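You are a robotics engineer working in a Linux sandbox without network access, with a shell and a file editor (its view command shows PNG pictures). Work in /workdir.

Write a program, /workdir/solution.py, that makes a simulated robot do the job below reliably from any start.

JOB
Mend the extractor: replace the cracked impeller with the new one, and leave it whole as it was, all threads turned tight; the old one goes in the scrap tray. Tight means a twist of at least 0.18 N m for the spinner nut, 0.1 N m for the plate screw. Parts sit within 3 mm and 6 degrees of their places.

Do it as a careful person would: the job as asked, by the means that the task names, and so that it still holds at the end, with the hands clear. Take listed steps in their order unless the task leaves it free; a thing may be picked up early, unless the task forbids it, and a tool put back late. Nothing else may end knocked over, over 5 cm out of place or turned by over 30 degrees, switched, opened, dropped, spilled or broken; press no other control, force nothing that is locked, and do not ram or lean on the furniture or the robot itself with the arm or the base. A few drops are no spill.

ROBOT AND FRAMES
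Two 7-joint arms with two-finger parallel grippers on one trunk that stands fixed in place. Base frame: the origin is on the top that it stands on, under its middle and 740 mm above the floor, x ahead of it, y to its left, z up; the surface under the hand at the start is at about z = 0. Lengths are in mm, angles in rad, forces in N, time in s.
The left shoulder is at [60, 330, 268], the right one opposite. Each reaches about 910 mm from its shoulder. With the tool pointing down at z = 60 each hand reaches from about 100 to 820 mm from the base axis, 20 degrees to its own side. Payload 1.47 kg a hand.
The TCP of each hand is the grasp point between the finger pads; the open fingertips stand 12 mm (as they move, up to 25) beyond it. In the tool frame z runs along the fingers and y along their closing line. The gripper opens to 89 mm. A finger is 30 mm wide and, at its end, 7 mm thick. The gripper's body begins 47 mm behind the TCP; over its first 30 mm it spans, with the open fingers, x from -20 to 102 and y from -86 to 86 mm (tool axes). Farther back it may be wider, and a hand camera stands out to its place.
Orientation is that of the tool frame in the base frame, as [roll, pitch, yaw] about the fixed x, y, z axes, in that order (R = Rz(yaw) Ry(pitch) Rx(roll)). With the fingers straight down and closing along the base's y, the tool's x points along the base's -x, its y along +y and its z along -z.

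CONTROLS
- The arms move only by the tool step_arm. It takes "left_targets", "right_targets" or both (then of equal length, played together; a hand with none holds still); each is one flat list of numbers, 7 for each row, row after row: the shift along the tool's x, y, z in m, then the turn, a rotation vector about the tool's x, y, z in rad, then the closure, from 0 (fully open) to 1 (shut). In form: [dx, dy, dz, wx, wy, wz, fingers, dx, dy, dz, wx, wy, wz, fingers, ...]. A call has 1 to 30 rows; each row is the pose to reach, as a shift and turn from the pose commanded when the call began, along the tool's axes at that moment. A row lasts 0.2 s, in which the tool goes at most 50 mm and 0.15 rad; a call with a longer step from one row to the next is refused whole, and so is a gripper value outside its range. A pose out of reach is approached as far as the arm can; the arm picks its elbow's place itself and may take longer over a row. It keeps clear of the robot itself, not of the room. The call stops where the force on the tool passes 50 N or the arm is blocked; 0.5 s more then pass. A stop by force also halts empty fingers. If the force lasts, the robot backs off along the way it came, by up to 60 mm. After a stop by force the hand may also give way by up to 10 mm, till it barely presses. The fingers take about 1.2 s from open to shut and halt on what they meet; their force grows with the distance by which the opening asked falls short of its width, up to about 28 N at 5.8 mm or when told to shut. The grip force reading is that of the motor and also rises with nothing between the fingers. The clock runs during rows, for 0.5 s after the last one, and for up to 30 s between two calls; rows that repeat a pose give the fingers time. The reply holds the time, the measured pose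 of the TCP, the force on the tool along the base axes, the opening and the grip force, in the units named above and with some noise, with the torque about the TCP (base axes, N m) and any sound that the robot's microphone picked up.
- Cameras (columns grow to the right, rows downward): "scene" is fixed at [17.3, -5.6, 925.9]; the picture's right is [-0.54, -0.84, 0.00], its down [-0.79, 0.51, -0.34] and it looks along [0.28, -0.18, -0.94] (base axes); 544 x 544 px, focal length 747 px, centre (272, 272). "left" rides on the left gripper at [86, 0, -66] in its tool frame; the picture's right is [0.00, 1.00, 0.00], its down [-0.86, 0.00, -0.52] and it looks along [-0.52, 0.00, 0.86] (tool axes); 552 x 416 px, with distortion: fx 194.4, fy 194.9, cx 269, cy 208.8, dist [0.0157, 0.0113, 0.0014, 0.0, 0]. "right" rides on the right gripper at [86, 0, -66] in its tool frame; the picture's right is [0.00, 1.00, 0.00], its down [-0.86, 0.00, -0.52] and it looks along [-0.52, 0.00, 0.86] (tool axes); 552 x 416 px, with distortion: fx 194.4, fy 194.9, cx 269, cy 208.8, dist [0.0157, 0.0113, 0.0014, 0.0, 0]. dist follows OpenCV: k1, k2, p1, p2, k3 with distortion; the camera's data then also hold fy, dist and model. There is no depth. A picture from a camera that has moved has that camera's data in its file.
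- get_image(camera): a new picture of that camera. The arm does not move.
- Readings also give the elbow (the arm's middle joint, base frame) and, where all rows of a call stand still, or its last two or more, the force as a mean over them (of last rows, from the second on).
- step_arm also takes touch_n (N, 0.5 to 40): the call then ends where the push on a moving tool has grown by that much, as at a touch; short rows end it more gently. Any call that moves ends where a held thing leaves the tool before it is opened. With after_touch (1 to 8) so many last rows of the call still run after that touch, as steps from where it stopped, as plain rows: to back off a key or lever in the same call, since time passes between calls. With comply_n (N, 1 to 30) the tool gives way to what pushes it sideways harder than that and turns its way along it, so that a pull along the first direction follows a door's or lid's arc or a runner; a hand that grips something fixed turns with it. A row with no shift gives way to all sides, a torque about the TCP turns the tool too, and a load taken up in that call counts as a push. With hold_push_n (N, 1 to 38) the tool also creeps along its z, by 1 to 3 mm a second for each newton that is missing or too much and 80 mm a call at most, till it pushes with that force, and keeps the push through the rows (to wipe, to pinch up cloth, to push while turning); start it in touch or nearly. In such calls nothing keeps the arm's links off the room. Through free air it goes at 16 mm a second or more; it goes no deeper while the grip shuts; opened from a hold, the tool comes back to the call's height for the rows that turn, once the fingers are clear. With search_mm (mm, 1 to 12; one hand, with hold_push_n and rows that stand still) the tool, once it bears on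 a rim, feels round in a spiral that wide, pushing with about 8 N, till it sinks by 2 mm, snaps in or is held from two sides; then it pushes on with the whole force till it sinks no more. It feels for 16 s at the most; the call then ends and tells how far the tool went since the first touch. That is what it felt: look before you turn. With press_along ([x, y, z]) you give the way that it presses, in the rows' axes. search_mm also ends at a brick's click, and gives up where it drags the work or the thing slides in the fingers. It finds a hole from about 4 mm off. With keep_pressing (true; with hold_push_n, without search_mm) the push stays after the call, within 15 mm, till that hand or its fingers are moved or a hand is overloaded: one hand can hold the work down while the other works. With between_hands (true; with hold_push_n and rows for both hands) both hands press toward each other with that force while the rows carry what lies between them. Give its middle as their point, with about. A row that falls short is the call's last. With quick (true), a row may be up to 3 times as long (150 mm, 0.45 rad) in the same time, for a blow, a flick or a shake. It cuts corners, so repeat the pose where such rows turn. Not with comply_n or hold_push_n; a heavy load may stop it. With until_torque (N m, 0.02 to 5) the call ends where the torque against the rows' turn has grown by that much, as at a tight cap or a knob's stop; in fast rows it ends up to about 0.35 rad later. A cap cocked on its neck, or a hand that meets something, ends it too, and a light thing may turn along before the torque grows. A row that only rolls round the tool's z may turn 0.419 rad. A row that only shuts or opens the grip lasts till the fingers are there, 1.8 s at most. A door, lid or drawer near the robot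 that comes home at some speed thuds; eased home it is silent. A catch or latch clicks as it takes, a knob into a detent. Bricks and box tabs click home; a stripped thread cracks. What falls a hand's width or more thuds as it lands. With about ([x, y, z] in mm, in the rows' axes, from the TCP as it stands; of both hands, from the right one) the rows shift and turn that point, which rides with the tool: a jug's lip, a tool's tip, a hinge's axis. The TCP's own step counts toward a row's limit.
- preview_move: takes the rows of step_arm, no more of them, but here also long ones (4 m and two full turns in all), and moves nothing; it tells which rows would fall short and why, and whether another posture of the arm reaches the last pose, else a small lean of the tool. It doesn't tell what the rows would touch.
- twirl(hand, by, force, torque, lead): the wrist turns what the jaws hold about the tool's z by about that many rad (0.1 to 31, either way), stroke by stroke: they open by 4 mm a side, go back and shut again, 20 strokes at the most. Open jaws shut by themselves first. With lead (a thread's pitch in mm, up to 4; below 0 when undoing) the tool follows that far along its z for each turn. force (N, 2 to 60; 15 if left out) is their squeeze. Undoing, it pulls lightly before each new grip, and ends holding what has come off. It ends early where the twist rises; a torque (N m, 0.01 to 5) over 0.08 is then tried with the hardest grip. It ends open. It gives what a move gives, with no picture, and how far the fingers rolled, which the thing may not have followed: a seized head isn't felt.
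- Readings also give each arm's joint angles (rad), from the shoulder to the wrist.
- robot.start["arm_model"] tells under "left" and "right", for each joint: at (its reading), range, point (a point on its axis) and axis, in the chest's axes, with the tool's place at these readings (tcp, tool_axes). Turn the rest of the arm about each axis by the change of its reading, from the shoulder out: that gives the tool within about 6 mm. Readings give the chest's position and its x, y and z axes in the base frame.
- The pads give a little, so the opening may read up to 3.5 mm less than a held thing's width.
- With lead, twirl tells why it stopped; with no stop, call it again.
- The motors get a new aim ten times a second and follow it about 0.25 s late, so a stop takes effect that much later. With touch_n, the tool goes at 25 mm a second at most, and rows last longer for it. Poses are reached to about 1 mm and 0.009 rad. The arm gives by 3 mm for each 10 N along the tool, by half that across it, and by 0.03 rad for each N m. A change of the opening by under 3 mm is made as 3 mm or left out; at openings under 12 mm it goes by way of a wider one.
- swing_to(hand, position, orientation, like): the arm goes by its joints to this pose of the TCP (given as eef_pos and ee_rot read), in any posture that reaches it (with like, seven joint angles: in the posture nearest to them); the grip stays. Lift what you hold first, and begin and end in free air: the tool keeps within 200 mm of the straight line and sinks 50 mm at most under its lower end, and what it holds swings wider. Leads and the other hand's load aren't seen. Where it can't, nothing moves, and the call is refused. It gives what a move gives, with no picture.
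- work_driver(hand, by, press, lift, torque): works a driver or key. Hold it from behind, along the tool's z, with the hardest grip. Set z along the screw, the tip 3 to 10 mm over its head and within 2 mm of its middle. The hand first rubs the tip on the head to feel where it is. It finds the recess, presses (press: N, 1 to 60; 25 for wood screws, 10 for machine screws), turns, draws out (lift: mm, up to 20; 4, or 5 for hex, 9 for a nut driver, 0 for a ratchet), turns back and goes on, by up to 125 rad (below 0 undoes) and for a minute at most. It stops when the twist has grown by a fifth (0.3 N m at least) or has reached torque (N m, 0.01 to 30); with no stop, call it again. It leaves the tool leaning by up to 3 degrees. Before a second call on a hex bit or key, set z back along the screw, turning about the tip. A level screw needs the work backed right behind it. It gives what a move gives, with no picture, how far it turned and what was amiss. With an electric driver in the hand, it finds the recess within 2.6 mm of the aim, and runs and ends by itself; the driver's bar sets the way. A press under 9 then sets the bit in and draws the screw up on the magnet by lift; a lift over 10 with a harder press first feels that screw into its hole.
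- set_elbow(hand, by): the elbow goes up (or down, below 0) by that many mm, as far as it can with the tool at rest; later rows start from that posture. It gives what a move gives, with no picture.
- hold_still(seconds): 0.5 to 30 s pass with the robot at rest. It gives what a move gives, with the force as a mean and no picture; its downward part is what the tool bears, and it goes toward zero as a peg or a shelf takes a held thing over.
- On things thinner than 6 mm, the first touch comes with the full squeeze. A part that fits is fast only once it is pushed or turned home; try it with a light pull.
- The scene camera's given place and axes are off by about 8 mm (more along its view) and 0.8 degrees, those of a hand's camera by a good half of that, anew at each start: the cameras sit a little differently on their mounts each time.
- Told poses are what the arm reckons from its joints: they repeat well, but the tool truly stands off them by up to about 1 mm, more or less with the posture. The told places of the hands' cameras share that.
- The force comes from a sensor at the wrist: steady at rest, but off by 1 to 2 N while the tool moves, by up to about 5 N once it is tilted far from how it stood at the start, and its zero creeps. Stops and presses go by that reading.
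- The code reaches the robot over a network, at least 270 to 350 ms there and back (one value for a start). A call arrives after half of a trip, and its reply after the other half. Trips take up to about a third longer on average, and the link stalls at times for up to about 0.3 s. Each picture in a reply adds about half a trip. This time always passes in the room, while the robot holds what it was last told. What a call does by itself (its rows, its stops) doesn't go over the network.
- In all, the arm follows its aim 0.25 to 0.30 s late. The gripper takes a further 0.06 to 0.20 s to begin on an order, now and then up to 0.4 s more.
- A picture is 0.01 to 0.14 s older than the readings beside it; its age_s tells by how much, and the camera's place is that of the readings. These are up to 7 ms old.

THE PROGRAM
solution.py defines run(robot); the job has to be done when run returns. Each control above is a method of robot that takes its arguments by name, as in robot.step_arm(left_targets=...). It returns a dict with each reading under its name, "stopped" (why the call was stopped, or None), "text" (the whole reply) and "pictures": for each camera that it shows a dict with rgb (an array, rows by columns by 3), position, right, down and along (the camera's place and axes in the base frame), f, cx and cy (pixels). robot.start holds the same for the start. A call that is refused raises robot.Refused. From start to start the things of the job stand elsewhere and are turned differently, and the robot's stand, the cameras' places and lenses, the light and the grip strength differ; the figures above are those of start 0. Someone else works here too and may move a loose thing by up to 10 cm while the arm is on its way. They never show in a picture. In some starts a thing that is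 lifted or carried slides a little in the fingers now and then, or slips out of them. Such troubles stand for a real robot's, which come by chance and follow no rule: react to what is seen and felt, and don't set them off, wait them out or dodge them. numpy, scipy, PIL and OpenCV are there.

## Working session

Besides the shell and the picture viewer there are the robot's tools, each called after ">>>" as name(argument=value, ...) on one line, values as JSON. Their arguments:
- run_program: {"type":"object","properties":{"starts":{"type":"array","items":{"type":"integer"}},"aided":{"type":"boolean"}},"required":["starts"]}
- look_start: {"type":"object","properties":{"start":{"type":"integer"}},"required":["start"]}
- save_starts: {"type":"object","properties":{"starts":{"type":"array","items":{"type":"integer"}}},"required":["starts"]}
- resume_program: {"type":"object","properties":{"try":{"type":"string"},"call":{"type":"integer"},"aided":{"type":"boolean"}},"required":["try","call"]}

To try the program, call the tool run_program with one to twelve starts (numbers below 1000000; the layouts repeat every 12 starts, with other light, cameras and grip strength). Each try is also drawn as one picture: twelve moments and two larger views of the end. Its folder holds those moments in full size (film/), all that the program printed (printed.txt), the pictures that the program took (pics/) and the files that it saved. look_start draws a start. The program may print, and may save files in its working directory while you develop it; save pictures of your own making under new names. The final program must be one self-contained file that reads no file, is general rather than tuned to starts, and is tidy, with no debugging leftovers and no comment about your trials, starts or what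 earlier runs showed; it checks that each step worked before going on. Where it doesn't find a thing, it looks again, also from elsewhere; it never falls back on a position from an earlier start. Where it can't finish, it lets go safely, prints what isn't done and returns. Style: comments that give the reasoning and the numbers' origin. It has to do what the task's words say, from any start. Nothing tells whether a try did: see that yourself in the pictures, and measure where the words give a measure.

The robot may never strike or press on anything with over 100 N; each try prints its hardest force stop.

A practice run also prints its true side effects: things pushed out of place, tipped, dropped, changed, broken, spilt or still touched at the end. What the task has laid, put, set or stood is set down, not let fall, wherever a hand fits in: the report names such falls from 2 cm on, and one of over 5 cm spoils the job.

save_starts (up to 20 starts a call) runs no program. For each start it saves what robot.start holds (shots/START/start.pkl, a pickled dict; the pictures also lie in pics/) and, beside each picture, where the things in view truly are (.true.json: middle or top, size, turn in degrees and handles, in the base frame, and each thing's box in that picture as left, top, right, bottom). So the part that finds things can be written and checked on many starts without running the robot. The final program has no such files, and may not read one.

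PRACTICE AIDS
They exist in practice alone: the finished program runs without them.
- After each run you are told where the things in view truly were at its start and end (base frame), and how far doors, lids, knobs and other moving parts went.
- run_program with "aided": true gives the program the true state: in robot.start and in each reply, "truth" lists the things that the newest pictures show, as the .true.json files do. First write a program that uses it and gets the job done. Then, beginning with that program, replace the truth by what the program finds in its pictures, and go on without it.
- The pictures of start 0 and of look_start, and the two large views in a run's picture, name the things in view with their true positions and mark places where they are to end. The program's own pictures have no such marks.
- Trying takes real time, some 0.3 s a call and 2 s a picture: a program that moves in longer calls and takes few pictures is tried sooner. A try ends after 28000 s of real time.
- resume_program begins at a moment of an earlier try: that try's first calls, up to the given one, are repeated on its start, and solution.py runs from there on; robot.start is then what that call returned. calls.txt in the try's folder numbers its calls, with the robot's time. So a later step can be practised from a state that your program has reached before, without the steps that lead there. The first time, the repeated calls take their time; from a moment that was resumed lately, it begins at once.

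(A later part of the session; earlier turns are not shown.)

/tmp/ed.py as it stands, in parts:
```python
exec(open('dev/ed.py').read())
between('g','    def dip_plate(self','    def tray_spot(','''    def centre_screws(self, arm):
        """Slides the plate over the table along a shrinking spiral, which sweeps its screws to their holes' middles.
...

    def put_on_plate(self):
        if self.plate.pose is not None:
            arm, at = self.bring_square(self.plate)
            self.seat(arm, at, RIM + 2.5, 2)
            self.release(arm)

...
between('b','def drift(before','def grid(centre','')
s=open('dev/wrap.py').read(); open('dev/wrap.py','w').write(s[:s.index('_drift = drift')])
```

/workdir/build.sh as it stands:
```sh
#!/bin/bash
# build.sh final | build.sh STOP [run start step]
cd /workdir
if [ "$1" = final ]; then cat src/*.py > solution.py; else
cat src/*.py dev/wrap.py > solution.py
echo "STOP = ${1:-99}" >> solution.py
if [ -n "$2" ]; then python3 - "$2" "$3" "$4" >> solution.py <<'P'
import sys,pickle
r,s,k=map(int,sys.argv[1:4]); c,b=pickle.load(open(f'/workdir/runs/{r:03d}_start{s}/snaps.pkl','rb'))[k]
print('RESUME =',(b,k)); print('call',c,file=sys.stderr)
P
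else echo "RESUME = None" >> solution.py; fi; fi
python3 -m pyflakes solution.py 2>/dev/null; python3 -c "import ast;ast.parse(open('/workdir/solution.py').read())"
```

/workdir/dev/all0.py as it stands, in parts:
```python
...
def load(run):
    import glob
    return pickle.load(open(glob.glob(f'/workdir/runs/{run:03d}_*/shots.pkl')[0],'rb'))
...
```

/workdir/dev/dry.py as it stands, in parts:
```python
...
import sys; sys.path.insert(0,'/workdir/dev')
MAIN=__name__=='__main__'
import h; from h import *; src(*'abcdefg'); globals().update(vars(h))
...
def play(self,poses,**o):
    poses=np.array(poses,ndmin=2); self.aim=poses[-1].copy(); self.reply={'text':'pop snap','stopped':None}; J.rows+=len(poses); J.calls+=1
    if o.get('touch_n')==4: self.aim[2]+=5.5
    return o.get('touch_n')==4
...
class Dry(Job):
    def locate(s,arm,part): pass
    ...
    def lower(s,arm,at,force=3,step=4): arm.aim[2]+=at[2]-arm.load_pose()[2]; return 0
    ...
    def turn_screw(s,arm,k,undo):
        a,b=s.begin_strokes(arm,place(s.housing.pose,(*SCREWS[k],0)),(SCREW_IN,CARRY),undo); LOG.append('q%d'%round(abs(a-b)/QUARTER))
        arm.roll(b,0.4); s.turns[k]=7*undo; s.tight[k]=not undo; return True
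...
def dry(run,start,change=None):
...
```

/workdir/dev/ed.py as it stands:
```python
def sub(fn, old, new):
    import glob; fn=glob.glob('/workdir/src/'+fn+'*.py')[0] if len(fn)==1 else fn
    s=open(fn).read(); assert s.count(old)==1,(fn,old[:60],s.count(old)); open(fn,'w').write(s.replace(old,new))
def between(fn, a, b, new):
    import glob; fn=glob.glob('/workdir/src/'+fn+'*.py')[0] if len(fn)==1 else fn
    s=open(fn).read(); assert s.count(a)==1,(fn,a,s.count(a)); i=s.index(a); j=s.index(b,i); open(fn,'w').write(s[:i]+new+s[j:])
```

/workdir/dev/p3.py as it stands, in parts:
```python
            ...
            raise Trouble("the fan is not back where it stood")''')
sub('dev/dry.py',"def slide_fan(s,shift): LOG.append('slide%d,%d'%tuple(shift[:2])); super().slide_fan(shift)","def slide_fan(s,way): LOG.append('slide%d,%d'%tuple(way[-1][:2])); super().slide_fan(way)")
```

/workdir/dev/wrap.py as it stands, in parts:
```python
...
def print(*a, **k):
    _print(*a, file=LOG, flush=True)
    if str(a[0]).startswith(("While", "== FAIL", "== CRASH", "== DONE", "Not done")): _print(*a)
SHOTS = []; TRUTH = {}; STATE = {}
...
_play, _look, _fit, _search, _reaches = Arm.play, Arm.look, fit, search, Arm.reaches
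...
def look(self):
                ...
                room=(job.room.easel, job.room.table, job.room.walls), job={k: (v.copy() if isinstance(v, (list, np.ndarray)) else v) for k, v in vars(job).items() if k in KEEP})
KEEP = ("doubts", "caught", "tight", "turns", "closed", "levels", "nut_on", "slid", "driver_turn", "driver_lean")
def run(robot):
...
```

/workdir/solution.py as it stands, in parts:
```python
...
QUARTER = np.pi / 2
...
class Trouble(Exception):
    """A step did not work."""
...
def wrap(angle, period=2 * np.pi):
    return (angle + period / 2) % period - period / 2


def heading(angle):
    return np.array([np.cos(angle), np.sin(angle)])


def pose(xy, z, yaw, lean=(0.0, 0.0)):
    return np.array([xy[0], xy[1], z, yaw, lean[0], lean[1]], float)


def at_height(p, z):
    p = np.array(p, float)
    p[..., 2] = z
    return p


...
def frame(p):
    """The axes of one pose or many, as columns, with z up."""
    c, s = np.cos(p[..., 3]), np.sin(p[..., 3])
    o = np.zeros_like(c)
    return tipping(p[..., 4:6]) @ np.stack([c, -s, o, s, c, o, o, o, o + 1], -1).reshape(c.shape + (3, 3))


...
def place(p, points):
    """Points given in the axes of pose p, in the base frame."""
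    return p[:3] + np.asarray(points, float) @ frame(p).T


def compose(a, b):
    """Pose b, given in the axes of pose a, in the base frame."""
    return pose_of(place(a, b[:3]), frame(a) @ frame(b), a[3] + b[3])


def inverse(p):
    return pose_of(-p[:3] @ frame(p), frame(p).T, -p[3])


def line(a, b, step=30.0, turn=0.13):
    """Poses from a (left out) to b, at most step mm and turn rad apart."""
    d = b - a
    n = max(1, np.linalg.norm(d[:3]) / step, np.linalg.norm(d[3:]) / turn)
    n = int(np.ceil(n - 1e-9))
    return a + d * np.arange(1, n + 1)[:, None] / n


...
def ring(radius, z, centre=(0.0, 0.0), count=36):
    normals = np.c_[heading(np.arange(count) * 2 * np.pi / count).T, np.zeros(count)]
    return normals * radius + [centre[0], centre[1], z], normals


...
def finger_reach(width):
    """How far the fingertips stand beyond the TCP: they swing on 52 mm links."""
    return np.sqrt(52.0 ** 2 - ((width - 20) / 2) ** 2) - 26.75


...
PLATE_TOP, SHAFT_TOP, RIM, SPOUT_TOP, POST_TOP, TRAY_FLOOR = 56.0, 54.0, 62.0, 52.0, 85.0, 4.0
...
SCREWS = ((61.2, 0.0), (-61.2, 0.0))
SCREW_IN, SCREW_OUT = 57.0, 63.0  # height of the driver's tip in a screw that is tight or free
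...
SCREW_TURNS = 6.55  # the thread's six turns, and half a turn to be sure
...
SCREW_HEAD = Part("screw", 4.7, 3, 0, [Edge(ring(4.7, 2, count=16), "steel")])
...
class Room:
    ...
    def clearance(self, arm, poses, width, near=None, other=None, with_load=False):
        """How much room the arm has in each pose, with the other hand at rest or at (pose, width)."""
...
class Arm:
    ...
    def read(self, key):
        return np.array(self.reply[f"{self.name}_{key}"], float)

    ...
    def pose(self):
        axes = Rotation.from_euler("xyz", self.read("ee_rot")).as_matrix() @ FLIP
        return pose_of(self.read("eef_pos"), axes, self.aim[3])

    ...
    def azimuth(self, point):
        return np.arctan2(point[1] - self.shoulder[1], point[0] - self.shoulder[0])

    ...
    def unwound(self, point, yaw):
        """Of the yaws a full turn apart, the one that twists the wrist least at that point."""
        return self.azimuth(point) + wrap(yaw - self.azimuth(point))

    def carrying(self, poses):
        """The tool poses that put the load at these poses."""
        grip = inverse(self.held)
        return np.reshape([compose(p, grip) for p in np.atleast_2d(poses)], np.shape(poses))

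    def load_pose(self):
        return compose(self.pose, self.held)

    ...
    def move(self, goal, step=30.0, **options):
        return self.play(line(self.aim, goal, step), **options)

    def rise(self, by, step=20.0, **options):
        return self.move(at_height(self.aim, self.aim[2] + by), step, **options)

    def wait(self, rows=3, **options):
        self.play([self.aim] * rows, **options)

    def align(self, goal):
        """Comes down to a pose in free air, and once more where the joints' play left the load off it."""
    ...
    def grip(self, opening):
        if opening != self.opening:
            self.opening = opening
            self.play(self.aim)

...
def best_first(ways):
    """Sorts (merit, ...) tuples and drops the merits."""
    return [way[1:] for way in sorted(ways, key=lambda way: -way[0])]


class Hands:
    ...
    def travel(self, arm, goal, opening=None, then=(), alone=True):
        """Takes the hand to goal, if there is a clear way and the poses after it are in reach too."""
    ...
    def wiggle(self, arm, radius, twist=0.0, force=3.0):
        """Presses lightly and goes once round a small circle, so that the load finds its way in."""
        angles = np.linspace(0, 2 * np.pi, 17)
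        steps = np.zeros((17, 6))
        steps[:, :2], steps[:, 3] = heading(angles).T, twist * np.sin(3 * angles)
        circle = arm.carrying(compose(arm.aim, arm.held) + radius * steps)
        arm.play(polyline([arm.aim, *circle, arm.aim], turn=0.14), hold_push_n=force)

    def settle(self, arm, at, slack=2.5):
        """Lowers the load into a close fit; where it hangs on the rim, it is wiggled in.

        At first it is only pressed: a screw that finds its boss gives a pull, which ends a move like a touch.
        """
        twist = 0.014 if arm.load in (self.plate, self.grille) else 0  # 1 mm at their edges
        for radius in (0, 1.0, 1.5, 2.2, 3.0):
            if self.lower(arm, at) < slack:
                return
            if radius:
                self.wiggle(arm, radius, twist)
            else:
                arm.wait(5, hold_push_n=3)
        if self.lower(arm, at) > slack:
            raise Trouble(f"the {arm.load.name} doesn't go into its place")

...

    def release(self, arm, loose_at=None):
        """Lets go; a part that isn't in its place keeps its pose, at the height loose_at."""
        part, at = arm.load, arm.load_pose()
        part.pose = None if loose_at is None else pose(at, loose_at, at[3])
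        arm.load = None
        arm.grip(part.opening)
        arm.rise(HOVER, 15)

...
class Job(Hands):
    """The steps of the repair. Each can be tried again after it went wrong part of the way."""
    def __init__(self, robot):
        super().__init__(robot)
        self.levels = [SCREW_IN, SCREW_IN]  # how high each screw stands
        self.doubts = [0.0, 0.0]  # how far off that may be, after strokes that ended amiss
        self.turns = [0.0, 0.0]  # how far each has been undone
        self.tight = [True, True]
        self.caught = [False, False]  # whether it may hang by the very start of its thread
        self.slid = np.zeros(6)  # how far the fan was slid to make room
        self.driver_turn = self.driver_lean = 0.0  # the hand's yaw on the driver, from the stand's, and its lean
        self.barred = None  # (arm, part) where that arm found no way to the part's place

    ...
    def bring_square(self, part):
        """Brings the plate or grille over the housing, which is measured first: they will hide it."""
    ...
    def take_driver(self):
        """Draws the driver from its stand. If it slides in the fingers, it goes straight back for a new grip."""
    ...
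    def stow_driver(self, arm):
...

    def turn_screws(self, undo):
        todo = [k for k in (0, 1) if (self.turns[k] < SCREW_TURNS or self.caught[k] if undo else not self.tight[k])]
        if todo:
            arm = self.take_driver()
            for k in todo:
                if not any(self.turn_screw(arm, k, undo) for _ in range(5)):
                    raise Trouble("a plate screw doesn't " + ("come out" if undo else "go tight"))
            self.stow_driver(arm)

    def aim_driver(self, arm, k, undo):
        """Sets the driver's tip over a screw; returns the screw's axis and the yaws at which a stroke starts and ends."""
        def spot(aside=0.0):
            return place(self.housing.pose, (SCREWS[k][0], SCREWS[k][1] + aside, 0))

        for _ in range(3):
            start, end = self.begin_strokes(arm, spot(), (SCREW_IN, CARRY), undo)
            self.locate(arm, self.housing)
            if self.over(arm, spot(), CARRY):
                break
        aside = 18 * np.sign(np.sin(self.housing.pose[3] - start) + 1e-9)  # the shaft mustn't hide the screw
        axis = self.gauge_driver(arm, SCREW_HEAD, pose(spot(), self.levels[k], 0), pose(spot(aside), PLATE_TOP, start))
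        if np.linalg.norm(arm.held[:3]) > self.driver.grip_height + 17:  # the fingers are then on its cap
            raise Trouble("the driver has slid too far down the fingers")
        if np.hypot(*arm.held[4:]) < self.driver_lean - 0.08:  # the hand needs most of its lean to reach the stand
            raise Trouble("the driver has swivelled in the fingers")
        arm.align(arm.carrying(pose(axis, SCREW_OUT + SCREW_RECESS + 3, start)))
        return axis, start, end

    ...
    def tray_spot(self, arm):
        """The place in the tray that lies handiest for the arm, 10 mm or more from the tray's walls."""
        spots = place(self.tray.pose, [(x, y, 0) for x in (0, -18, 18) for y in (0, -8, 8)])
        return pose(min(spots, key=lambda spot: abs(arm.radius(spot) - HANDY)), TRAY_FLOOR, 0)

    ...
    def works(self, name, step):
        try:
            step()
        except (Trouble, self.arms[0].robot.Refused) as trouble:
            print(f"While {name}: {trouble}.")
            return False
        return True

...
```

```bash
cd /workdir; for s in 160 186 189 188; do echo "--- $s"; grep -E "^X|^While" runs/051_start$s/log.txt | cut -c1-260; done
```

```text
--- 160
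X unflip [-86.52  59.82 149.89 103.02 -33.12 127.88  29.62] [  0.29 -35.58  -0.29 107.6    0.   108.   -25.78] (309.7 -330.5 469.8 y25.9 l-0.0,-0.2) clock: 59.0 | left_eef_pos: [310.3, 329.6, 470.0] | left_ee_rot: [3.14, 0.0, -0.452] | left_ft_force: [-0.2, -0
X [32]  seated     [(59, 0, 57, 48.0, 0), (-62, 1, 57, 48.0, 0)] [([52.0, 67.0], 0)] ['1.9/1.00', '0.9/1.00']
X      width 10.4 lifted F [-0.2 -0.2 -0.4] lowered F [-0.9  0.9  0.1] width 10.4
X [34]  upset      [(60, -2, 57, 48.0, 0), (-61, 0, 57, 48.0, 0)] [([52.0, 67.0], 0)] ['3.9/1.00', '0.0/0.00']
X      width 10.7 lifted F [-0.4  0.  -0.6] lowered F [ 0.9 -1.4  2.3] width 10.7
X [36]  upset      [(92, 26, 57, 48.0, 0), (-16, 54, 65, 56.0, 180)] [([52.0, 67.0], 0)] ['0.0/0.00', '0.0/0.00']
X [38]  before 1   [(60, 1, 57, 48.0, 0), (-52, 0, 65, 56.0, 180)] [([52.0, 67.0], 0)] ['1.5/0.88', '0.0/0.00']
X      touched at 61.599999999999994
X      width 4.9 lifted F [-0.3 -0.3 -0.2] lowered F [-0.4  0.1  0.7] width 4.9
X [39]  tang       [(60, 1, 57, 48.0, 0), (-53, 2, 65, 56.0, 180)] [([52.0, 67.0], 0)] ['0.0/0.00', '4.2/0.75']
X      touched at 62.2
X      width 4.9 lifted F [-0.2 -0.2 -0.4] lowered F [-0.3 -0.1  0.4] width 4.9
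X [40]  radial     [(60, 1, 57, 48.0, 0), (-61, -1, 65, 56.0, 180)] [([52.0, 67.0], 0)] ['1.4/0.69', '0.0/0.00']
X      width 4.9 lifted F [-0.2 -0.1 -0.6] lowered F [-0.4  0.1  1.5] width 4.9
X [41]  tang       [(60, 1, 57, 48.0, 0), (-62, 1, 65, 56.0, 180)] [([52.0, 67.0], 0)] ['0.0/0.00', '0.0/0.00']
X      touched at 62.099999999999994
X      width 4.9 lifted F [-0.5 -0.1 -0.5] lowered F [-0.5  0.  -0.1] width 4.9
X [42]  radial     [(60, 1, 57, 48.0, 0), (-60, 1, 65, 56.0, 180)] [([52.0, 67.0], 0)] ['1.6/0.62', '0.0/0.00']
--- 186
X [32]  seated     [(60, 1, 57, 48.0, 0), (-62, 0, 57, 48.0, 0)] [([52.0, 67.0], 0)] ['0.7/0.69', '0.9/0.88']
X      touched at 61.599999999999994
X      width 10.7 lifted F [ 0.1 -0.1 -0.3] lowered F [3.1 3.2 1.2] width 10.7
X [34]  upset      [(60, -3, 57, 48.0, 0), (-62, -2, 57, 48.0, 0)] [([52.0, 67.0], 0)] ['2.7/1.00', '0.0/0.00']
X      touched at 61.8
X      width 10.4 lifted F [ 0.4  0.  -0.2] lowered F [0.9 2.5 0.1] width 10.4
X [36]  upset      [(62, -1, 57, 48.0, 0), (-59, -3, 57, 48.0, 0)] [([52.0, 67.0], 0)] ['0.0/0.00', '2.8/1.00']
--- 189
X [32]  seated     [(60, 0, 57, 48.0, 0), (-61, -1, 57, 48.0, 0)] [([52.0, 67.0], 0)] ['0.9/1.00', '1.2/1.00']
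X      touched at 61.2
X      width 10.5 lifted F [ 0.1  0.  -0.1] lowered F [-4.3  0.1  7.9] width 10.5
X [34]  upset      [(59, 0, 57, 48.0, 0), (-62, 0, 57, 48.0, 0)] [([52.0, 67.0], 0)] ['1.1/1.00', '1.6/1.00']
X      width 10.5 lifted F [ 0.4 -0.2 -0.3] lowered F [ 0.6 -3.3  4.5] width 10.5
X [36]  upset      [(61, 0, 57, 48.0, 0), (-60, 1, 57, 48.0, 0)] [([52.0, 67.0], 0)] ['3.3/0.75', '0.8/1.00']
--- 188
X [32]  seated     [(60, 2, 57, 48.0, 0), (-61, 2, 57, 48.0, 0)] [([52.0, 67.0], 0)] ['1.6/1.00', '1.6/1.00']
X      width 10.3 lifted F [ 0.  -0.3  0.4] lowered F [-4.7 -1.9  7.4] width 10.3
X [34]  upset      [(65, 2, 57, 48.0, 0), (-57, 1, 57, 48.0, 0)] [([52.0, 67.0], 0)] ['3.4/1.00', '4.0/1.00']
X      touched at 61.099999999999994
X      width 10.3 lifted F [ 0.  -0.3  0.3] lowered F [-3.5 -0.2  5.7] width 10.3
X [36]  upset      [(61, 0, 57, 48.0, 0), (-60, 0, 57, 48.0, 0)] [([52.0, 67.0], 0)] ['2.1/0.88', '0.8/1.00']
```

```bash
cd /workdir; awk '/^== STEP 4/{f=1} f' runs/051_start160/log.txt | grep -vE "unreachable|search" | cut -c1-190 | sed -n 14,75p; for s in 186 189 188; do awk '/^== STEP 4/{f=1} f' runs/051_start$s/log.txt | grep -E "^  #.* (lower|wiggle|xplate) " | head -6| cut -c1-150; done
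```

```text
  #256 t554 l centre_screws n86  (200.3 540.2 20.1 y85.1 l0.1,0.1) F[-0.2 -0.2 -0.2] Mz-0.03 w82.1 J-25/-73/168  
  #257 t556 l centre_ n3  (198.8 538.5 20.1 y85.1 l0.1,0.1) F[ 0.  -0.5  0. ] Mz0.01 w82.1 J-25/-72/169  
  #258 t559 l lift n10 t7 (198.8 538.3 43.9 y85.1 l0.1,0.1) F[-0.4 -0.3 -1.3] Mz-0.01 w82.1 J-34/-64/169  
  #259 t560 l lift n5  (198.4 538.0 98.6 y85.1 l0.1,0.1) F[-0.3  0.  -1.4] Mz-0.01 w82.1 J-48/-52/166  
  #262 t574 l travel n49  (257.5 -61.1 97.5 y-83.5 l0.0,-0.1) F[-0.2  0.  -1.2] Mz0.00 w82.1 J5/9/133  
      screws [([219.0, -111.0, 77.0], [68.0, 86.0], 0), ([295.0, -16.0, 76.0], [67.0, 85.0], 0)]
    fit[31] plate x1 (258.9 -62.3 77.2 y51.6 l0.0,-0.1) share 0.92 moved 1.9 err [0.93 0.73] dyaw 0.6 true z [77.0, 92.0] tilt 0
    fit[31] plate x1 (258.9 -62.2 77.2 y51.6 l0.1,-0.1) share 0.92 moved 1.9 err [0.94 0.75] dyaw 0.6 true z [77.0, 92.0] tilt 0
    fit[31] plate x1 (258.9 -62.3 77.2 y51.6 l0.0,-0.1) share 0.92 moved 7.5 err [0.93 0.73] dyaw 0.6 true z [77.0, 92.0] tilt 0
    fit[31] plate x1 (258.9 -62.2 77.3 y51.6 l0.1,-0.1) share 0.92 moved 7.4 err [0.95 0.78] dyaw 0.6 true z [77.0, 92.0] tilt 0
    fit[31] plate x1 (258.9 -62.3 77.2 y51.6 l0.0,-0.1) share 0.92 moved 4.8 err [0.93 0.73] dyaw 0.6 true z [77.0, 92.0] tilt 0
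    fit[31] plate x1 (258.9 -62.3 77.2 y51.6 l0.1,-0.1) share 0.92 moved 4.8 err [0.94 0.72] dyaw 0.6 true z [77.0, 92.0] tilt 0
  #264 t576 l align n3  (256.6 -60.4 84.4 y-83.5 l0.0,-0.1) F[-0.3 -0.1 -1.2] Mz0.00 w82.1 J7/9/134  
  #265 t577 l align n3  (256.2 -61.1 85.2 y-84.0 l-0.0,-0.1) F[-0.4  0.3 -1.5] Mz0.00 w82.1 J7/9/134  
  #266 t579 l lower n5 t3 (256.6 -61.7 72.2 y-83.9 l-0.1,-0.1) F[-0.3  0.2  0.5] Mz0.03 w82.1 J9/9/134 row 5 (left hand): the force on the tool changed by as much as w 
  #267 t580 l xplate n1  (256.7 -61.7 72.2 y-83.9 l-0.1,-0.1) F[-0.4 -0.2  0.1] Mz0.01 w82.1 J9/9/134  
  #268 t582 l grip n1  (256.7 -61.7 72.2 y-83.9 l-0.1,-0.1) F[-0.2 -0.1  0. ] Mz0.00 w88.7 J9/9/134  
  #269 t584 l release n5  (256.3 -61.6 138.7 y-84.0 l-0.1,-0.0) F[-0.3 -0.2 -0.3] Mz0.00 w88.7 J0/10/131  
      screws [([218.0, -110.0, 57.0], [48.0, 66.0], 0), ([294.0, -16.0, 57.0], [48.0, 66.0], 0)]
X [32]  seated     [(59, 0, 57, 48.0, 0), (-62, 1, 57, 48.0, 0)] [([52.0, 67.0], 0)] ['1.9/1.00', '0.9/1.00']
  #272 t587 l travel n8  (295.4 -13.8 139.6 y-128.3 l-0.1,0.2) F[-0.4 -0.3 -0.4] Mz0.00 w33.9 J-3/6/136  
      screws [([218.0, -110.0, 57.0], [48.0, 66.0], 0), ([294.0, -16.0, 57.0], [48.0, 66.0], 0)]
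    fit[33] housing x1 (257.4 -63.2 0.0 y51.0 l0.0,0.0) share 0.98 moved 1.1 err [ 1.21 -0.47] dyaw 0.0 true z [0.0, 62.0] tilt 0
    fit[33] housing x1 (257.4 -63.2 0.0 y51.0 l0.0,0.0) share 0.98 moved 1.1 err [ 1.21 -0.47] dyaw 0.0 true z [0.0, 62.0] tilt 0
  #274 t589 l align n5  (296.2 -15.6 96.1 y-128.8 l-0.0,0.0) F[-0.3 -0.2 -0.2] Mz0.00 w33.9 J2/7/138  
  #275 t591 l pinch n4 t3 (296.0 -15.8 86.5 y-128.8 l-0.0,0.0) F[ 0.  -0.2 -0.2] Mz0.00 w33.9 J3/7/138  
  #276 t593 l grip n1  (295.5 -15.5 86.6 y-128.8 l0.1,-0.1) F[-2.5  0.6  0.8] Mz0.01 w10.4 J3/7/138  
  #277 t594 l pinch n2  (296.1 -15.9 90.1 y-128.8 l-0.0,0.0) F[-0.2 -0.2 -0.4] Mz0.00 w10.4 J3/7/138  
  #278 t595 l pinch n2  (296.9 -16.2 89.5 y-128.8 l0.3,-0.3) F[-2.8  2.3  2.2] Mz0.00 w10.4 J3/7/137  
  #279 t597 l pinch n2  (297.8 -17.3 87.2 y-128.8 l0.1,-0.1) F[-0.9  0.9  0.1] Mz0.00 w10.4 J4/7/137  
X      width 10.4 lifted F [-0.2 -0.2 -0.4] lowered F [-0.9  0.9  0.1] width 10.4
  #280 t598 l grip n1  (297.8 -17.2 87.1 y-128.8 l0.0,-0.0) F[-0.4 -0.1 -0.1] Mz0.00 w22.3 J4/7/138  
  #281 t599 l pinch n2  (297.8 -17.1 97.4 y-128.8 l0.0,-0.0) F[-0.3 -0.3 -0.5] Mz0.00 w22.3 J2/7/137  
  #282 t601 l xplate n3  (298.0 -16.9 142.0 y-128.8 l0.0,-0.0) F[-0.4 -0.2 -0.3] Mz0.00 w22.3 J-2/7/134  
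      screws [([219.0, -111.0, 57.0], [48.0, 66.0], 0), ([297.0, -18.0, 57.0], [48.0, 66.0], 0)]
X [34]  upset      [(60, -2, 57, 48.0, 0), (-61, 0, 57, 48.0, 0)] [([52.0, 67.0], 0)] ['3.9/1.00', '0.0/0.00']
  #285 t604 l travel n6  (219.3 -111.3 139.6 y-128.8 l0.0,-0.0) F[-0.4  0.1 -0.2] Mz0.00 w33.9 J6/15/124  
      screws [([219.0, -111.0, 57.0], [48.0, 66.0], 0), ([297.0, -18.0, 57.0], [48.0, 66.0], 0)]
    fit[35] housing x1 (259.8 -64.3 0.0 y50.3 l0.0,0.0) share 1.00 moved 2.6 err [ 1.75 -0.34] dyaw 0.3 true z [0.0, 62.0] tilt 0
    fit[35] housing x1 (259.8 -64.3 0.0 y50.3 l0.0,0.0) share 1.00 moved 1.1 err [ 1.75 -0.35] dyaw 0.3 true z [0.0, 62.0] tilt 0
  #287 t606 l align n5  (220.6 -110.9 96.0 y-128.8 l0.0,-0.0) F[ 0.   0.  -0.1] Mz0.00 w33.9 J11/15/127  
  #288 t608 l pinch n4 t3 (220.9 -111.3 85.7 y-128.8 l0.0,-0.0) F[-0.4 -0.1 -0.2] Mz0.00 w33.9 J12/15/127  
  #289 t610 l grip n1  (220.5 -111.1 85.4 y-128.8 l0.1,-0.1) F[-1.2  0.6  0. ] Mz-0.01 w10.7 J12/15/127  
  #290 t611 l pinch n2  (221.4 -112.1 89.5 y-128.8 l0.0,-0.0) F[-0.4  0.  -0.6] Mz0.00 w10.7 J12/15/127  
  #291 t612 l pinch n2  (218.9 -110.4 89.1 y-128.8 l0.0,-0.0) F[-0.2 -0.1 -0.5] Mz0.00 w10.7 J11/15/127  
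  #292 t614 l pinch n2  (218.9 -110.4 88.8 y-128.8 l-0.1,0.2) F[ 0.9 -1.4  2.3] Mz0.00 w10.7 J11/15/127  
X      width 10.7 lifted F [-0.4  0.  -0.6] lowered F [ 0.9 -1.4  2.3] width 10.7
  #293 t615 l grip n1  (218.7 -109.2 87.0 y-128.9 l-0.1,-0.2) F[-0.7  1.6  3.6] Mz0.01 w21.5 J12/15/127  
  #294 t616 l pinch n2  (218.2 -109.5 96.6 y-128.9 l-0.1,-0.1) F[-0.8  0.  -0.3] Mz0.00 w21.5 J10/15/127  
  #295 t618 l xplate n3  (218.3 -109.3 141.4 y-128.9 l-0.1,-0.1) F[-0.6 -0.1 -0.5] Mz0.00 w21.5 J6/16/125  
      screws [([208.0, -42.0, 65.0], [56.0, 74.0], 180), ([299.0, 23.0, 57.0], [48.0, 66.0], 0)]
X [36]  upset      [(92, 26, 57, 48.0, 0), (-16, 54, 65, 56.0, 180)] [([52.0, 67.0], 0)] ['0.0/0.00', '0.0/0.00']
  #298 t620 l travel n3  (220.7 -111.4 140.1 y-129.7 l-0.0,-0.1) F[-0.3 -0.2  0. ] Mz0.00 w33.6 J6/16/124  
      screws [([208.0, -42.0, 65.0], [56.0, 74.0], 180), ([299.0, 23.0, 57.0], [48.0, 66.0], 0)]
    fit[37] housing x1 (259.8 -64.3 0.0 y50.3 l0.0,0.0) share 0.00 moved 0.0 err [ 11.02 -52.35] dyaw 15.3 true z [0.0, 62.0] tilt 0
    fit[37] housing x1 (250.6 -11.9 0.0 y35.3 l0.0,0.0) share 0.97 moved 2.9 err [ 1.86 -0.  ] dyaw 0.3 true z [0.0, 62.0] tilt 0
      screws [([208.0, -42.0, 65.0], [56.0, 74.0], 180), ([299.0, 23.0, 57.0], [48.0, 66.0], 0)]
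X [38]  before 1   [(60, 1, 57, 48.0, 0), (-52, 0, 65, 56.0, 180)] [([52.0, 67.0], 0)] ['1.5/0.88', '0.0/0.00']
  #301 t623 l align n8  (200.6 -47.1 96.0 y-129.7 l-0.0,-0.1) F[-0.4  0.1 -0.1] Mz0.00 w33.6 J0/16/141  
  #302 t626 l pinch n4 t3 (200.6 -47.2 86.6 y-129.7 l-0.0,-0.1) F[-0.3  0.1  0.6] Mz0.00 w33.6 J1/16/141 row 4 (left hand): the force on the tool changed by as much as w 
X      touched at 61.599999999999994
  #303 t627 l pinch n1  (200.7 -47.2 87.7 y-129.7 l-0.0,-0.1) F[-0.5 -0.1 -0.3] Mz0.00 w33.6 J1/16/141  
  #251 t515 r lower n5 t3 (175.3 -46.1 72.0 y99.2 l-0.2,0.1) F[ 0.4 -0.4 -0.8] Mz-0.01 w82.1 J-14/21/161 row 5 (right hand): the force on the tool cha
  #252 t516 r xplate n1  (175.4 -46.2 71.9 y99.2 l-0.2,-0.0) F[ 0.2  0.  -0.9] Mz-0.01 w82.1 J-14/21/161  
  #268 t537 r xplate n3  (224.9 -84.4 143.4 y143.8 l-0.1,0.2) F[ 0.4  0.  -0.1] Mz0.00 w21.5 J-28/3/158  
  #282 t558 r xplate n3  (124.8 -12.7 144.4 y-36.2 l-0.1,-0.2) F[ 0.5  0.  -0.2] Mz-0.01 w22.6 J-33/50/151  
  #252 t528 l lower n5 t3 (173.1 114.2 73.0 y-51.7 l0.0,-0.2) F[0.1 0.  0.3] Mz-0.02 w82.2 J-35/42/171 row 5 (left hand): the force on the tool change
  #253 t529 l xplate n1  (173.1 114.3 73.0 y-51.7 l0.0,-0.2) F[0.1 0.2 0.2] Mz-0.03 w82.2 J-35/42/171  
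  #269 t552 l xplate n3  (168.4 55.9 143.0 y-96.9 l0.1,0.2) F[0.1 0.1 0.1] Mz0.00 w22.0 J-32/31/157  
  #286 t578 r xplate n3  (180.1 178.2 142.5 y83.1 l-0.2,0.0) F[ 0.3  0.1 -0.1] Mz0.00 w21.7 J15/-5/112  
  #255 t539 r lower n5 t3 (191.1 -137.4 80.4 y90.1 l-0.0,-0.1) F[-0.3 -0.8 -0.8] Mz0.02 w82.1 J-35/15/174 row 3 (right hand): the force on the tool ch
  #256 t541 r xplate n5 h3 (190.9 -137.7 76.4 y90.2 l0.0,-0.1) F[-0.7 -0.5 -0.6] Mz0.05 w82.1 J-34/15/174  
  #257 t543 r lower n2 t3 (190.6 -137.3 71.8 y90.1 l0.0,-0.1) F[-1.  -1.1  2.3] Mz0.11 w82.1 J-33/16/174 row 2 (right hand): the force on the tool cha
  #258 t544 r xplate n1  (190.5 -137.3 71.8 y90.1 l0.0,-0.1) F[-0.3 -0.1  0.2] Mz0.02 w82.1 J-33/16/174  
  #273 t566 r xplate n3  (235.1 -179.4 142.4 y-44.7 l0.1,-0.1) F[-0.1 -0.1  0.4] Mz0.00 w22.0 J-53/33/167  
  #287 t588 r xplate n3  (151.8 -96.8 142.4 y135.2 l0.1,0.1) F[ 0.  -0.3  0.3] Mz-0.01 w21.7 J-40/10/165  
```

```bash
cd /workdir; cat > dev/p2.py <<'E'
exec(open('dev/ed.py').read())
between('f',"    def settle(self, arm, at, slack=2.5):","    def release(",'''    def settle(self, arm, at, slack, radii):
        """Lowers the load into a close fit, with ever wider wiggles where it hangs on the rim; tells whether it is in.

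        At first it is only pressed: a screw that finds its boss gives a pull, which ends a move like a touch.
        """
        twist = 0.014 if arm.load in (self.plate, self.grille) else 0  # 1 mm at their edges
        for radius in (0, *radii):
            if self.lower(arm, at) < slack:
                return True
            if radius:
                self.wiggle(arm, radius, twist)
            else:
                arm.wait(5, hold_push_n=3)
        return self.lower(arm, at) < slack

    def seat(self, arm, at, above, slack=2.5):
        arm.align(arm.carrying(at_height(at, above)))
        if not self.settle(arm, at, slack, (1.0, 1.5, 2.2, 3.0)):
            raise Trouble(f"the {arm.load.name} doesn't go into its place")

''')
between('g',"    def put_on_plate(self):","    def tray_spot(",'''    def right_screw(self, k):
        """Stands a free screw upright over its boss, by pinching its head from two sides, one after the other.

        Returns how high the fingertips felt the plate beside it.
        """
        def spot(inward=0.0):
            return place(self.housing.pose, (SCREWS[k][0] - inward * np.sign(SCREWS[k][0]), SCREWS[k][1], 0))

        ways, over = [], RIM + 9 + finger_reach(20)  # the fingertips then clear the head and the plate's ring
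        for arm, turn, quarter in product(self.arms, (0, np.pi), (QUARTER, -QUARTER)):
            middle = arm.unwound(spot(), self.housing.pose[3] + turn + quarter / 2)
            tools = np.array([pose(spot(), z, middle + t * quarter) for z in (over + 45, over - 14) for t in (-0.5, 0.5)])
            room = self.room.clearance(arm, tools, 34, self.housing.pose).min()
            if room > 5:
                ways.append((min(room, 30) - 4 * abs(middle - arm.azimuth(spot())) - arm.radius(spot()) / 40, arm, tools))
        for arm, tools in best_first(ways):
            if self.travel(arm, tools[0], 34, tools[1:]):
                break
        else:
            raise Trouble("no hand can reach a plate screw")
        self.locate(arm, self.housing)
        if np.hypot(*(spot() - arm.aim[:3])[:2]) > 12:
            raise Trouble("the fan has been moved")
        felt = []
        # First beside the rim, then with one finger between the screw and the ring.
        for yaw, inward, opening in ((tools[0, 3], 3, 34), (tools[1, 3], 0, 23)):
            arm.opening = opening
            arm.align(pose(spot(inward), over, yaw))
            arm.rise(-19, 2.5, touch_n=3)
            felt.append(arm.pose[2] - finger_reach(opening))
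            low = at_height(arm.aim, arm.pose[2] + 1.5)
            arm.move(low)
            arm.grip(0)
            arm.play([at_height(low, low[2] + up) for up in (1.5, 3, 3, 3, 1.5, 0)])  # frees its tip
            arm.grip(23)
            arm.move(at_height(low, over), 5)
        arm.rise(45, 15)
        self.astray[k] = False
        return felt[0]

    def put_on_plate(self):
        if self.plate.pose is None:
            return
        arm, at = self.bring_square(self.plate)
        arm.align(arm.carrying(at_height(at, RIM + 2.5)))
        if self.settle(arm, at, 2, (1.0, 1.5)) or arm.load_pose()[2] > RIM - 1 and self.settle(arm, at, 2, (2.2, 3.0)):
            return self.release(arm)
        # Inside the rim, only a screw that missed its boss and leans can prop it up.
        arm.move(arm.pose)
        self.release(arm, arm.load_pose()[2])
        if not any(max([self.right_screw(0), self.right_screw(1)]) < PLATE_TOP + 2 for _ in range(3)):
            raise Trouble("the plate doesn't go into its place")
        self.plate.pose = None

''')
sub('g',"""        self.slid = np.zeros(6)""","""        self.astray = [False, False]  # whether it may stand beside the mouth of its boss
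        self.slid = np.zeros(6)""")
between('g',"    def turn_screws(self, undo):","    def aim_driver(",'''    def turn_screws(self, undo):
        todo = [k for k in (0, 1) if (self.turns[k] < SCREW_TURNS or self.caught[k] if undo else not self.tight[k])]
        if not todo:
            return
        for k in np.flatnonzero(self.astray):
            self.right_screw(k)
        arm = self.take_driver()
        for k in todo:
            try:
                if not any(self.turn_screw(arm, k, undo) for _ in range(5)):
                    raise Trouble("a plate screw doesn't " + ("come out" if undo else "go tight"))
            finally:
                self.astray[k] = not undo and not self.tight[k] and self.turns[k] > SCREW_TURNS - 1.5
        self.stow_driver(arm)

''')
sub('dev/wrap.py','KEEP = ("doubts",','KEEP = ("astray", "doubts",')
E
python3 dev/p2.py; grep -n "settle\|\.seat(" src/*.py
cat > dev/x_right.py <<'E'

RNG = np.random.default_rng(5)
def XT(job, arm, tag):
    v = arm.look(); tr = list(STATE["last"]["truth"])
    if sum(t["name"] == "plate screw" for t in tr) < 2: tr += arm.robot.get_image(camera="scene")["truth"]
    H = job.housing.pose
    sc = sorted({tuple(int(v) for v in ((np.r_[t["centre"]] - H[:3]) @ frame(H)).round()) + (t["foot_top_z"][0], t["tilt"]) for t in tr if t["name"] == "plate screw" and "centre" in t}, reverse=True)
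    pl = [(t["foot_top_z"], t["tilt"]) for t in tr if t["name"] == "inlet plate" and "centre" in t][:1]
    fits = []
    for s in SCREWS:
        at = pose(place(H, (*s, 0)), SCREW_OUT, 0); f, sh = _fit([v], SCREW_HEAD, at, np.array([3, 3, 0, 0, 0, 0]), 5)
        fits.append("%.1f/%.2f" % (np.linalg.norm((f - at)[:2]), sh))
    print("X [%d]  %-10s" % (len(SHOTS) - 1, tag), sc, pl, fits); return sc
def busy(job): return min(job.arms, key=lambda a: a.aim[2])
def bad(sc, k):
    s = [s for s in sc if (s[0] > 0) == (k == 0)]
    return not s or s[0][3] > 48 or s[0][4] > 3 or s[0][3] < 44
_centre = Job.centre_screws
def centre_(self, arm):
    _centre(self, arm); a = (abs(arm.aim[0]) * 7.7) % 6.28
    up = arm.aim + [0, 0, 6, 0, 0, 0]
    arm.play([up, up, *line(up, up + [*(5.5 * heading(a)), 0, 0, 0, 0], 1.5), up + [*(5.5 * heading(a)), -2, 0, 0, 0]])
Job.centre_screws = centre_
_right = Job.right_screw
def right_(self, k):
    XT(self, busy(self), "before %d" % k); top = _right(self, k); STATE["sc"] = XT(self, busy(self), "after %d felt %.1f" % (k, top)); return top
Job.right_screw = right_
def upset(job, k):
    spot = place(job.housing.pose, (SCREWS[k][0], 0, 0)); arm = busy(job)
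    yaw = min((arm.unwound(spot, job.housing.pose[3] + t) for t in (0, np.pi)), key=lambda y: abs(y - arm.azimuth(spot)))
    if not job.travel(arm, pose(spot, 140, yaw), 30): return False
    job.locate(arm, job.housing); spot = place(job.housing.pose, (SCREWS[k][0] * 0.95, 0, 0))
    arm.align(pose(spot, 96, yaw)); arm.rise(-9, 2.5, touch_n=3); arm.grip(0); arm.rise(4.5, 1.5)
    hole = pose(place(job.housing.pose, (SCREWS[k][0], 0, 0)), 54, 0); tool = compose(inverse(hole), arm.aim)
    lean = 0.4 * heading(job.housing.pose[3] + (QUARTER if k else -QUARTER) + RNG.uniform(-0.9, 0.9))
    arm.play([compose(pose(hole, 54, 0, lean * t), tool) for t in np.linspace(0.1, 1, 10)])
    arm.grip(20); arm.rise(50, 10); arm.move(pose(arm.aim, 140, yaw)); return True
def xplate(job):
    job.works("x put", job.put_on_plate)
    if any(a.load for a in job.arms): return
    sc = XT(job, busy(job), "seated")
    for k in (0, 1, 0, 1):
        if bad(sc, k): job.right_screw(k); sc = STATE["sc"]
    if bad(sc, 0) or bad(sc, 1): return
    for k in (0, 1):
        if upset(job, k) and bad(XT(job, busy(job), "upset"), k):
            for _ in range(2):
                job.right_screw(k)
                if not bad(STATE["sc"], k): break
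_steps = Job.steps
Job.steps = lambda self: _steps(self)[:4] + [("xseat", lambda: xplate(self))]
_attempt = Job.attempt
Job.attempt = lambda self, name, step: self.works(name, step) if name == "xseat" else _attempt(self, name, step)
E
cat > dev/e97.py <<'E'
import sys; sys.argv=['x']; exec(open('dev/dry.py').read().replace("MAIN=__name__=='__main__'","MAIN=False"))
def step8(job):
    _p=job.put_on_plate
    def p(): _p(); print('felt',[job.right_screw(k) for k in (0,1)])
    job.put_on_plate=p; return True
for s in (98,103,105): dry(42,s,step8)
E
python3 dev/e97.py 2>&1 | tail; ./build.sh 99;  cat dev/x_right.py >> solution.py; python3 -c "import ast;ast.parse(open('/workdir/solution.py').read())"
```

```text
src/f_hands.py:241:    def settle(self, arm, at, slack, radii):
src/f_hands.py:258:        if not self.settle(arm, at, slack, (1.0, 1.5, 2.2, 3.0)):
src/g_job.py:238:        self.seat(arm, at, RIM + 4, 6)
src/g_job.py:353:        self.seat(arm, at_height(mouth, POST_TOP - 15), POST_TOP + 4)
src/g_job.py:625:        if self.settle(arm, at, 2, (1.0, 1.5)) or arm.load_pose()[2] > RIM - 1 and self.settle(arm, at, 2, (2.2, 3.0)):
src/g_job.py:671:        self.seat(arm, at, RIM + 4, 4)
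While undoing the plate screws: no hand can reach the driver.
felt [np.float64(52.473307888046996), np.float64(52.473307888046996)]
98 2 ok cpu 9 gri:r @240,260 dri:r(0.30) q3 q3 pla:r @500,-380 nut:r @300,0 old:r new:r nut:r pla:r dri:r(0.30) q3 q3 gri:r
felt [np.float64(52.473307888046996), np.float64(52.473307888046996)]
103 7 ok cpu 10 slide100,-40 gri:l(0.20) gri:l @280,440 dri:l q3 q3 pla:l @480,420 nut:l @200,-220 old:r new:r nut:l pla:l dri:l q3 q3 gri:l slide-100,40 gri:l(0.20)
felt [np.float64(52.473307888046996), np.float64(52.473307888046996)]
105 9 ok cpu 6 gri:l @380,480 dri:l q3 q3 pla:l @100,580 nut:l @320,200 old:l new:l(0.22) nut:l pla:l dri:l q3 q3 gri:l
```

>>> run_program(starts=[186,189,188,185], aided=true)

```text
start 186: the program ran to its end; ended at 613 s after 307 calls; force stops 0; side effects: none; picture: runs/052_start186/film.png
truly, at the start (base frame, mm): fan housing middle [185.0, -31.0, 31.0], turned -36.0 degrees; inlet plate middle [175.0, -45.0, 59.0], turned -36.0 degrees; spinner nut middle [175.0, -45.0, 52.0], turned -36.0 degrees; fan grille middle [175.0, -45.0, 73.0], turned -36.0 degrees; cracked impeller middle [175.0, -45.0, 29.0], turned -36.0 degrees; scrap tray top [270.0, -271.0, 4.0], turned -83.0 degrees; fan leaflet middle [495.0, -136.0, 133.0], turned -89.0 degrees; cross screwdriver middle [198.0, -421.0, 114.0], turned -98.0 degrees; screwdriver stand middle [170.0, -449.0, 43.0], turned -93.0 degrees
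truly, at the end (base frame, mm): fan housing middle [189.0, -33.0, 31.0], turned -36.0 degrees; new impeller middle [210.0, 236.0, 17.0], turned -102.0 degrees; inlet plate middle [178.0, -47.0, 59.0], turned -36.0 degrees; spinner nut middle [179.0, -47.0, 52.0], turned -36.0 degrees; plate screw middle [130.0, -11.0, 57.0], turned 31.0 degrees; plate screw middle [228.0, -84.0, 57.0], turned 110.0 degrees; fan grille middle [360.0, 200.0, 16.0], turned -91.0 degrees; cracked impeller middle [179.0, -47.0, 29.0], turned -36.0 degrees; scrap tray top [270.0, -271.0, 4.0], turned -83.0 degrees; scrap tray middle [270.0, -271.0, 15.0], turned -83.0 degrees; cross screwdriver middle [198.0, -422.0, 114.0], turned -82.0 degrees; fan leaflet middle [495.0, -136.0, 133.0], turned -89.0 degrees; screwdriver stand middle [170.0, -449.0, 43.0], turned -93.0 degrees
While xseat: left hand: stopped in row 4 (left hand): the held thing left the tool; the commanded pose is now the measured one.
== FAILED xseat

start 189: the program ran to its end; ended at 776 s after 394 calls; force stops 0; side effects: none; picture: runs/052_start189/film.png
truly, at the start (base frame, mm): fan housing middle [191.0, 111.0, 31.0], turned -97.0 degrees; new impeller middle [215.0, 406.0, 17.0], turned -167.0 degrees; inlet plate middle [174.0, 113.0, 59.0], turned -97.0 degrees; spinner nut middle [174.0, 113.0, 52.0], turned -97.0 degrees; plate screw middle [166.0, 53.0, 51.0], turned -97.0 degrees; fan grille middle [174.0, 113.0, 73.0], turned -97.0 degrees; cracked impeller middle [174.0, 113.0, 29.0], turned -97.0 degrees; fan leaflet middle [472.0, 102.0, 133.0], turned -99.0 degrees; cross screwdriver middle [133.0, -106.0, 114.0], turned -97.0 degrees; scrap tray middle [246.0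, -119.0, 15.0], turned -89.0 degrees
truly, at the end (base frame, mm): fan housing middle [191.0, 113.0, 31.0], turned -97.0 degrees; new impeller middle [215.0, 406.0, 17.0], turned -167.0 degrees; inlet plate middle [173.0, 115.0, 59.0], turned -97.0 degrees; spinner nut middle [174.0, 115.0, 52.0], turned -97.0 degrees; plate screw middle [182.0, 176.0, 57.0], turned -38.0 degrees; plate screw middle [166.0, 55.0, 57.0], turned -144.0 degrees; fan grille middle [380.0, 480.0, 16.0], turned 25.0 degrees; cracked impeller middle [174.0, 115.0, 29.0], turned -97.0 degrees; cross screwdriver middle [132.0, -106.0, 114.0], turned -72.0 degrees; fan leaflet middle [472.0, 102.0, 133.0], turned -99.0 degrees; screwdriver stand middle [105.0, -134.0, 43.0], turned -91.0 degrees; scrap tray middle [246.0, -119.0, 15.0], turned -89.0 degrees
== DONE

start 188: the program ran to its end; ended at 568 s after 268 calls; force stops 0; side effects: xf screw1 is still touched; picture: runs/052_start188/film.png
truly, at the start (base frame, mm): fan housing middle [204.0, -123.0, 31.0], turned -44.0 degrees; new impeller middle [289.0, 82.0, 17.0], turned 147.0 degrees; inlet plate middle [192.0, -135.0, 59.0], turned -44.0 degrees; spinner nut middle [192.0, -135.0, 52.0], turned -44.0 degrees; fan grille middle [192.0, -135.0, 73.0], turned -44.0 degrees; cracked impeller middle [192.0, -135.0, 29.0], turned -44.0 degrees; scrap tray top [233.0, -438.0, 4.0], turned -102.0 degrees; fan leaflet middle [504.0, -171.0, 133.0], turned -93.0 degrees; scrap tray middle [233.0, -438.0, 15.0], turned -102.0 degrees; cross screwdriver middle [44.0, -508.0, 114.0], turned -84.0 degrees
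truly, at the end (base frame, mm): fan housing middle [202.0, -133.0, 31.0], turned -45.0 degrees; new impeller middle [289.0, 82.0, 17.0], turned 147.0 degrees; inlet plate middle [189.0, -145.0, 59.0], turned -45.0 degrees; spinner nut middle [189.0, -145.0, 52.0], turned -45.0 degrees; plate screw middle [147.0, -102.0, 57.0], turned -167.0 degrees; plate screw middle [233.0, -189.0, 61.0], turned 162.0 degrees; fan grille middle [142.0, 141.0, 16.0], turned -100.0 degrees; cracked impeller middle [189.0, -145.0, 29.0], turned -45.0 degrees; scrap tray top [233.0, -438.0, 4.0], turned -102.0 degrees; scrap tray middle [233.0, -438.0, 15.0], turned -102.0 degrees; fan leaflet middle [504.0, -171.0, 133.0], turned -93.0 degrees; screwdriver stand middle [23.0, -541.0, 43.0], turned -80.0 degrees
While xseat: right hand: stopped in row 9 (right hand): the arm was blocked (upper arm on something outside); the commanded pose is now the measured one.
== FAILED xseat

start 185: the program ran to its end; ended at 559 s after 275 calls; force stops 0; side effects: xf screw0 is still touched; picture: runs/052_start185/film.png
truly, at the start (base frame, mm): fan housing middle [230.0, -57.0, 31.0], turned -110.0 degrees; new impeller middle [121.0, 131.0, 17.0], turned 90.0 degrees; inlet plate middle [214.0, -51.0, 59.0], turned -110.0 degrees; spinner nut middle [214.0, -51.0, 52.0], turned -110.0 degrees; plate screw middle [193.0, -109.0, 51.0], turned -110.0 degrees; fan grille middle [214.0, -51.0, 73.0], turned -110.0 degrees; cracked impeller middle [214.0, -51.0, 29.0], turned -110.0 degrees; scrap tray top [241.0, -305.0, 4.0], turned -89.0 degrees; fan leaflet middle [483.0, -151.0, 133.0], turned -94.0 degrees; scrap tray middle [241.0, -305.0, 15.0], turned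 -89.0 degrees; screwdriver stand middle [172.0, -467.0, 43.0], turned -84.0 degrees
truly, at the end (base frame, mm): fan housing middle [229.0, -59.0, 31.0], turned -109.0 degrees; new impeller middle [121.0, 131.0, 17.0], turned 90.0 degrees; inlet plate middle [213.0, -53.0, 59.0], turned -109.0 degrees; spinner nut middle [212.0, -53.0, 52.0], turned -109.0 degrees; plate screw middle [234.0, 6.0, 57.0], turned 97.0 degrees; plate screw middle [192.0, -111.0, 57.0], turned 104.0 degrees; fan grille middle [300.0, 179.0, 16.0], turned -60.0 degrees; cracked impeller middle [212.0, -53.0, 29.0], turned -109.0 degrees; scrap tray top [241.0, -305.0, 4.0], turned -89.0 degrees; fan leaflet middle [483.0, -151.0, 133.0], turned -94.0 degrees; scrap tray middle [241.0, -305.0, 15.0], turned -89.0 degrees; cross screwdriver middle [196.0, -434.0, 114.0], turned -89.0 degrees
While xseat: left hand: stopped in row 1 (left hand): the held thing left the tool; the commanded pose is now the measured one.
== FAILED xseat
```

```bash
cd /workdir; for s in 186 189 188 185; do echo "--- $s"; grep -E "^X|^While" runs/052_start$s/log.txt | cut -c1-200; done
```

```text
--- 186
X [35]  seated     [(62, 1, 57, 48.0, 0), (-62, -1, 58, 47.0, 39)] [([52.0, 67.0], 0)] ['1.4/0.75', '3.6/0.81']
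X [36]  before 1   [(62, 1, 57, 48.0, 0), (-62, -1, 58, 47.0, 39)] [([52.0, 67.0], 0)] ['1.2/0.69', '3.6/0.81']
X [38]  after 1 felt 56.1 [(65, 1, 57, 48.0, 0), (-60, 0, 58, 47.0, 34)] [([52.0, 67.0], 0)] ['2.4/0.69', '4.4/1.00']
X [39]  before 1   [(65, 1, 57, 48.0, 0), (-60, 0, 58, 47.0, 34)] [([52.0, 67.0], 0)] ['2.4/0.69', '4.5/1.00']
While xseat: left hand: stopped in row 4 (left hand): the held thing left the tool; the commanded pose is now the measured one.
--- 189
X [44]  seated     [(60, 0, 57, 48.0, 0), (-62, 0, 57, 48.0, 0)] [([52.0, 67.0], 0)] ['1.0/1.00', '1.7/1.00']
X [46]  upset      [(62, -3, 57, 46.0, 20), (-62, 0, 57, 48.0, 0)] [([52.0, 67.0], 0)] ['4.8/0.81', '0.0/0.00']
X [47]  before 0   [(62, -3, 57, 46.0, 20), (-62, 0, 57, 48.0, 0)] [([52.0, 67.0], 0)] ['4.7/0.88', '0.0/0.00']
X [49]  after 0 felt 56.3 [(59, -1, 57, 48.0, 0), (-62, -1, 57, 48.0, 0)] [([52.0, 67.0], 0)] ['0.4/1.00', '1.7/1.00']
X [51]  upset      [(60, 0, 57, 48.0, 0), (-62, 2, 57, 46.0, 21)] [([52.0, 67.0], 0)] ['0.0/0.00', '4.9/1.00']
X [52]  before 1   [(60, 0, 57, 48.0, 0), (-62, 2, 57, 46.0, 21)] [([52.0, 67.0], 0)] ['0.0/0.00', '4.8/1.00']
X [54]  after 1 felt 55.6 [(60, 0, 57, 48.0, 0), (-62, 0, 57, 48.0, 0)] [([52.0, 67.0], 0)] ['1.5/0.94', '0.5/1.00']
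--- 188
X [32]  seated     [(60, 2, 57, 48.0, 0), (-61, 3, 57, 48.0, 0)] [([52.0, 67.0], 0)] ['1.9/1.00', '2.1/1.00']
While xseat: right hand: stopped in row 9 (right hand): the arm was blocked (upper arm on something outside); the commanded pose is now the measured one.
--- 185
X [32]  seated     [(60, 0, 57, 48.0, 0), (-65, 2, 58, 47.0, 39)] [([52.0, 67.0], 0)] ['1.6/1.00', '0.0/0.00']
X [33]  before 1   [(60, 0, 57, 48.0, 0), (-65, 2, 58, 47.0, 39)] [([52.0, 67.0], 0)] ['1.6/1.00', '0.0/0.00']
While xseat: left hand: stopped in row 1 (left hand): the held thing left the tool; the commanded pose is now the measured one.
```

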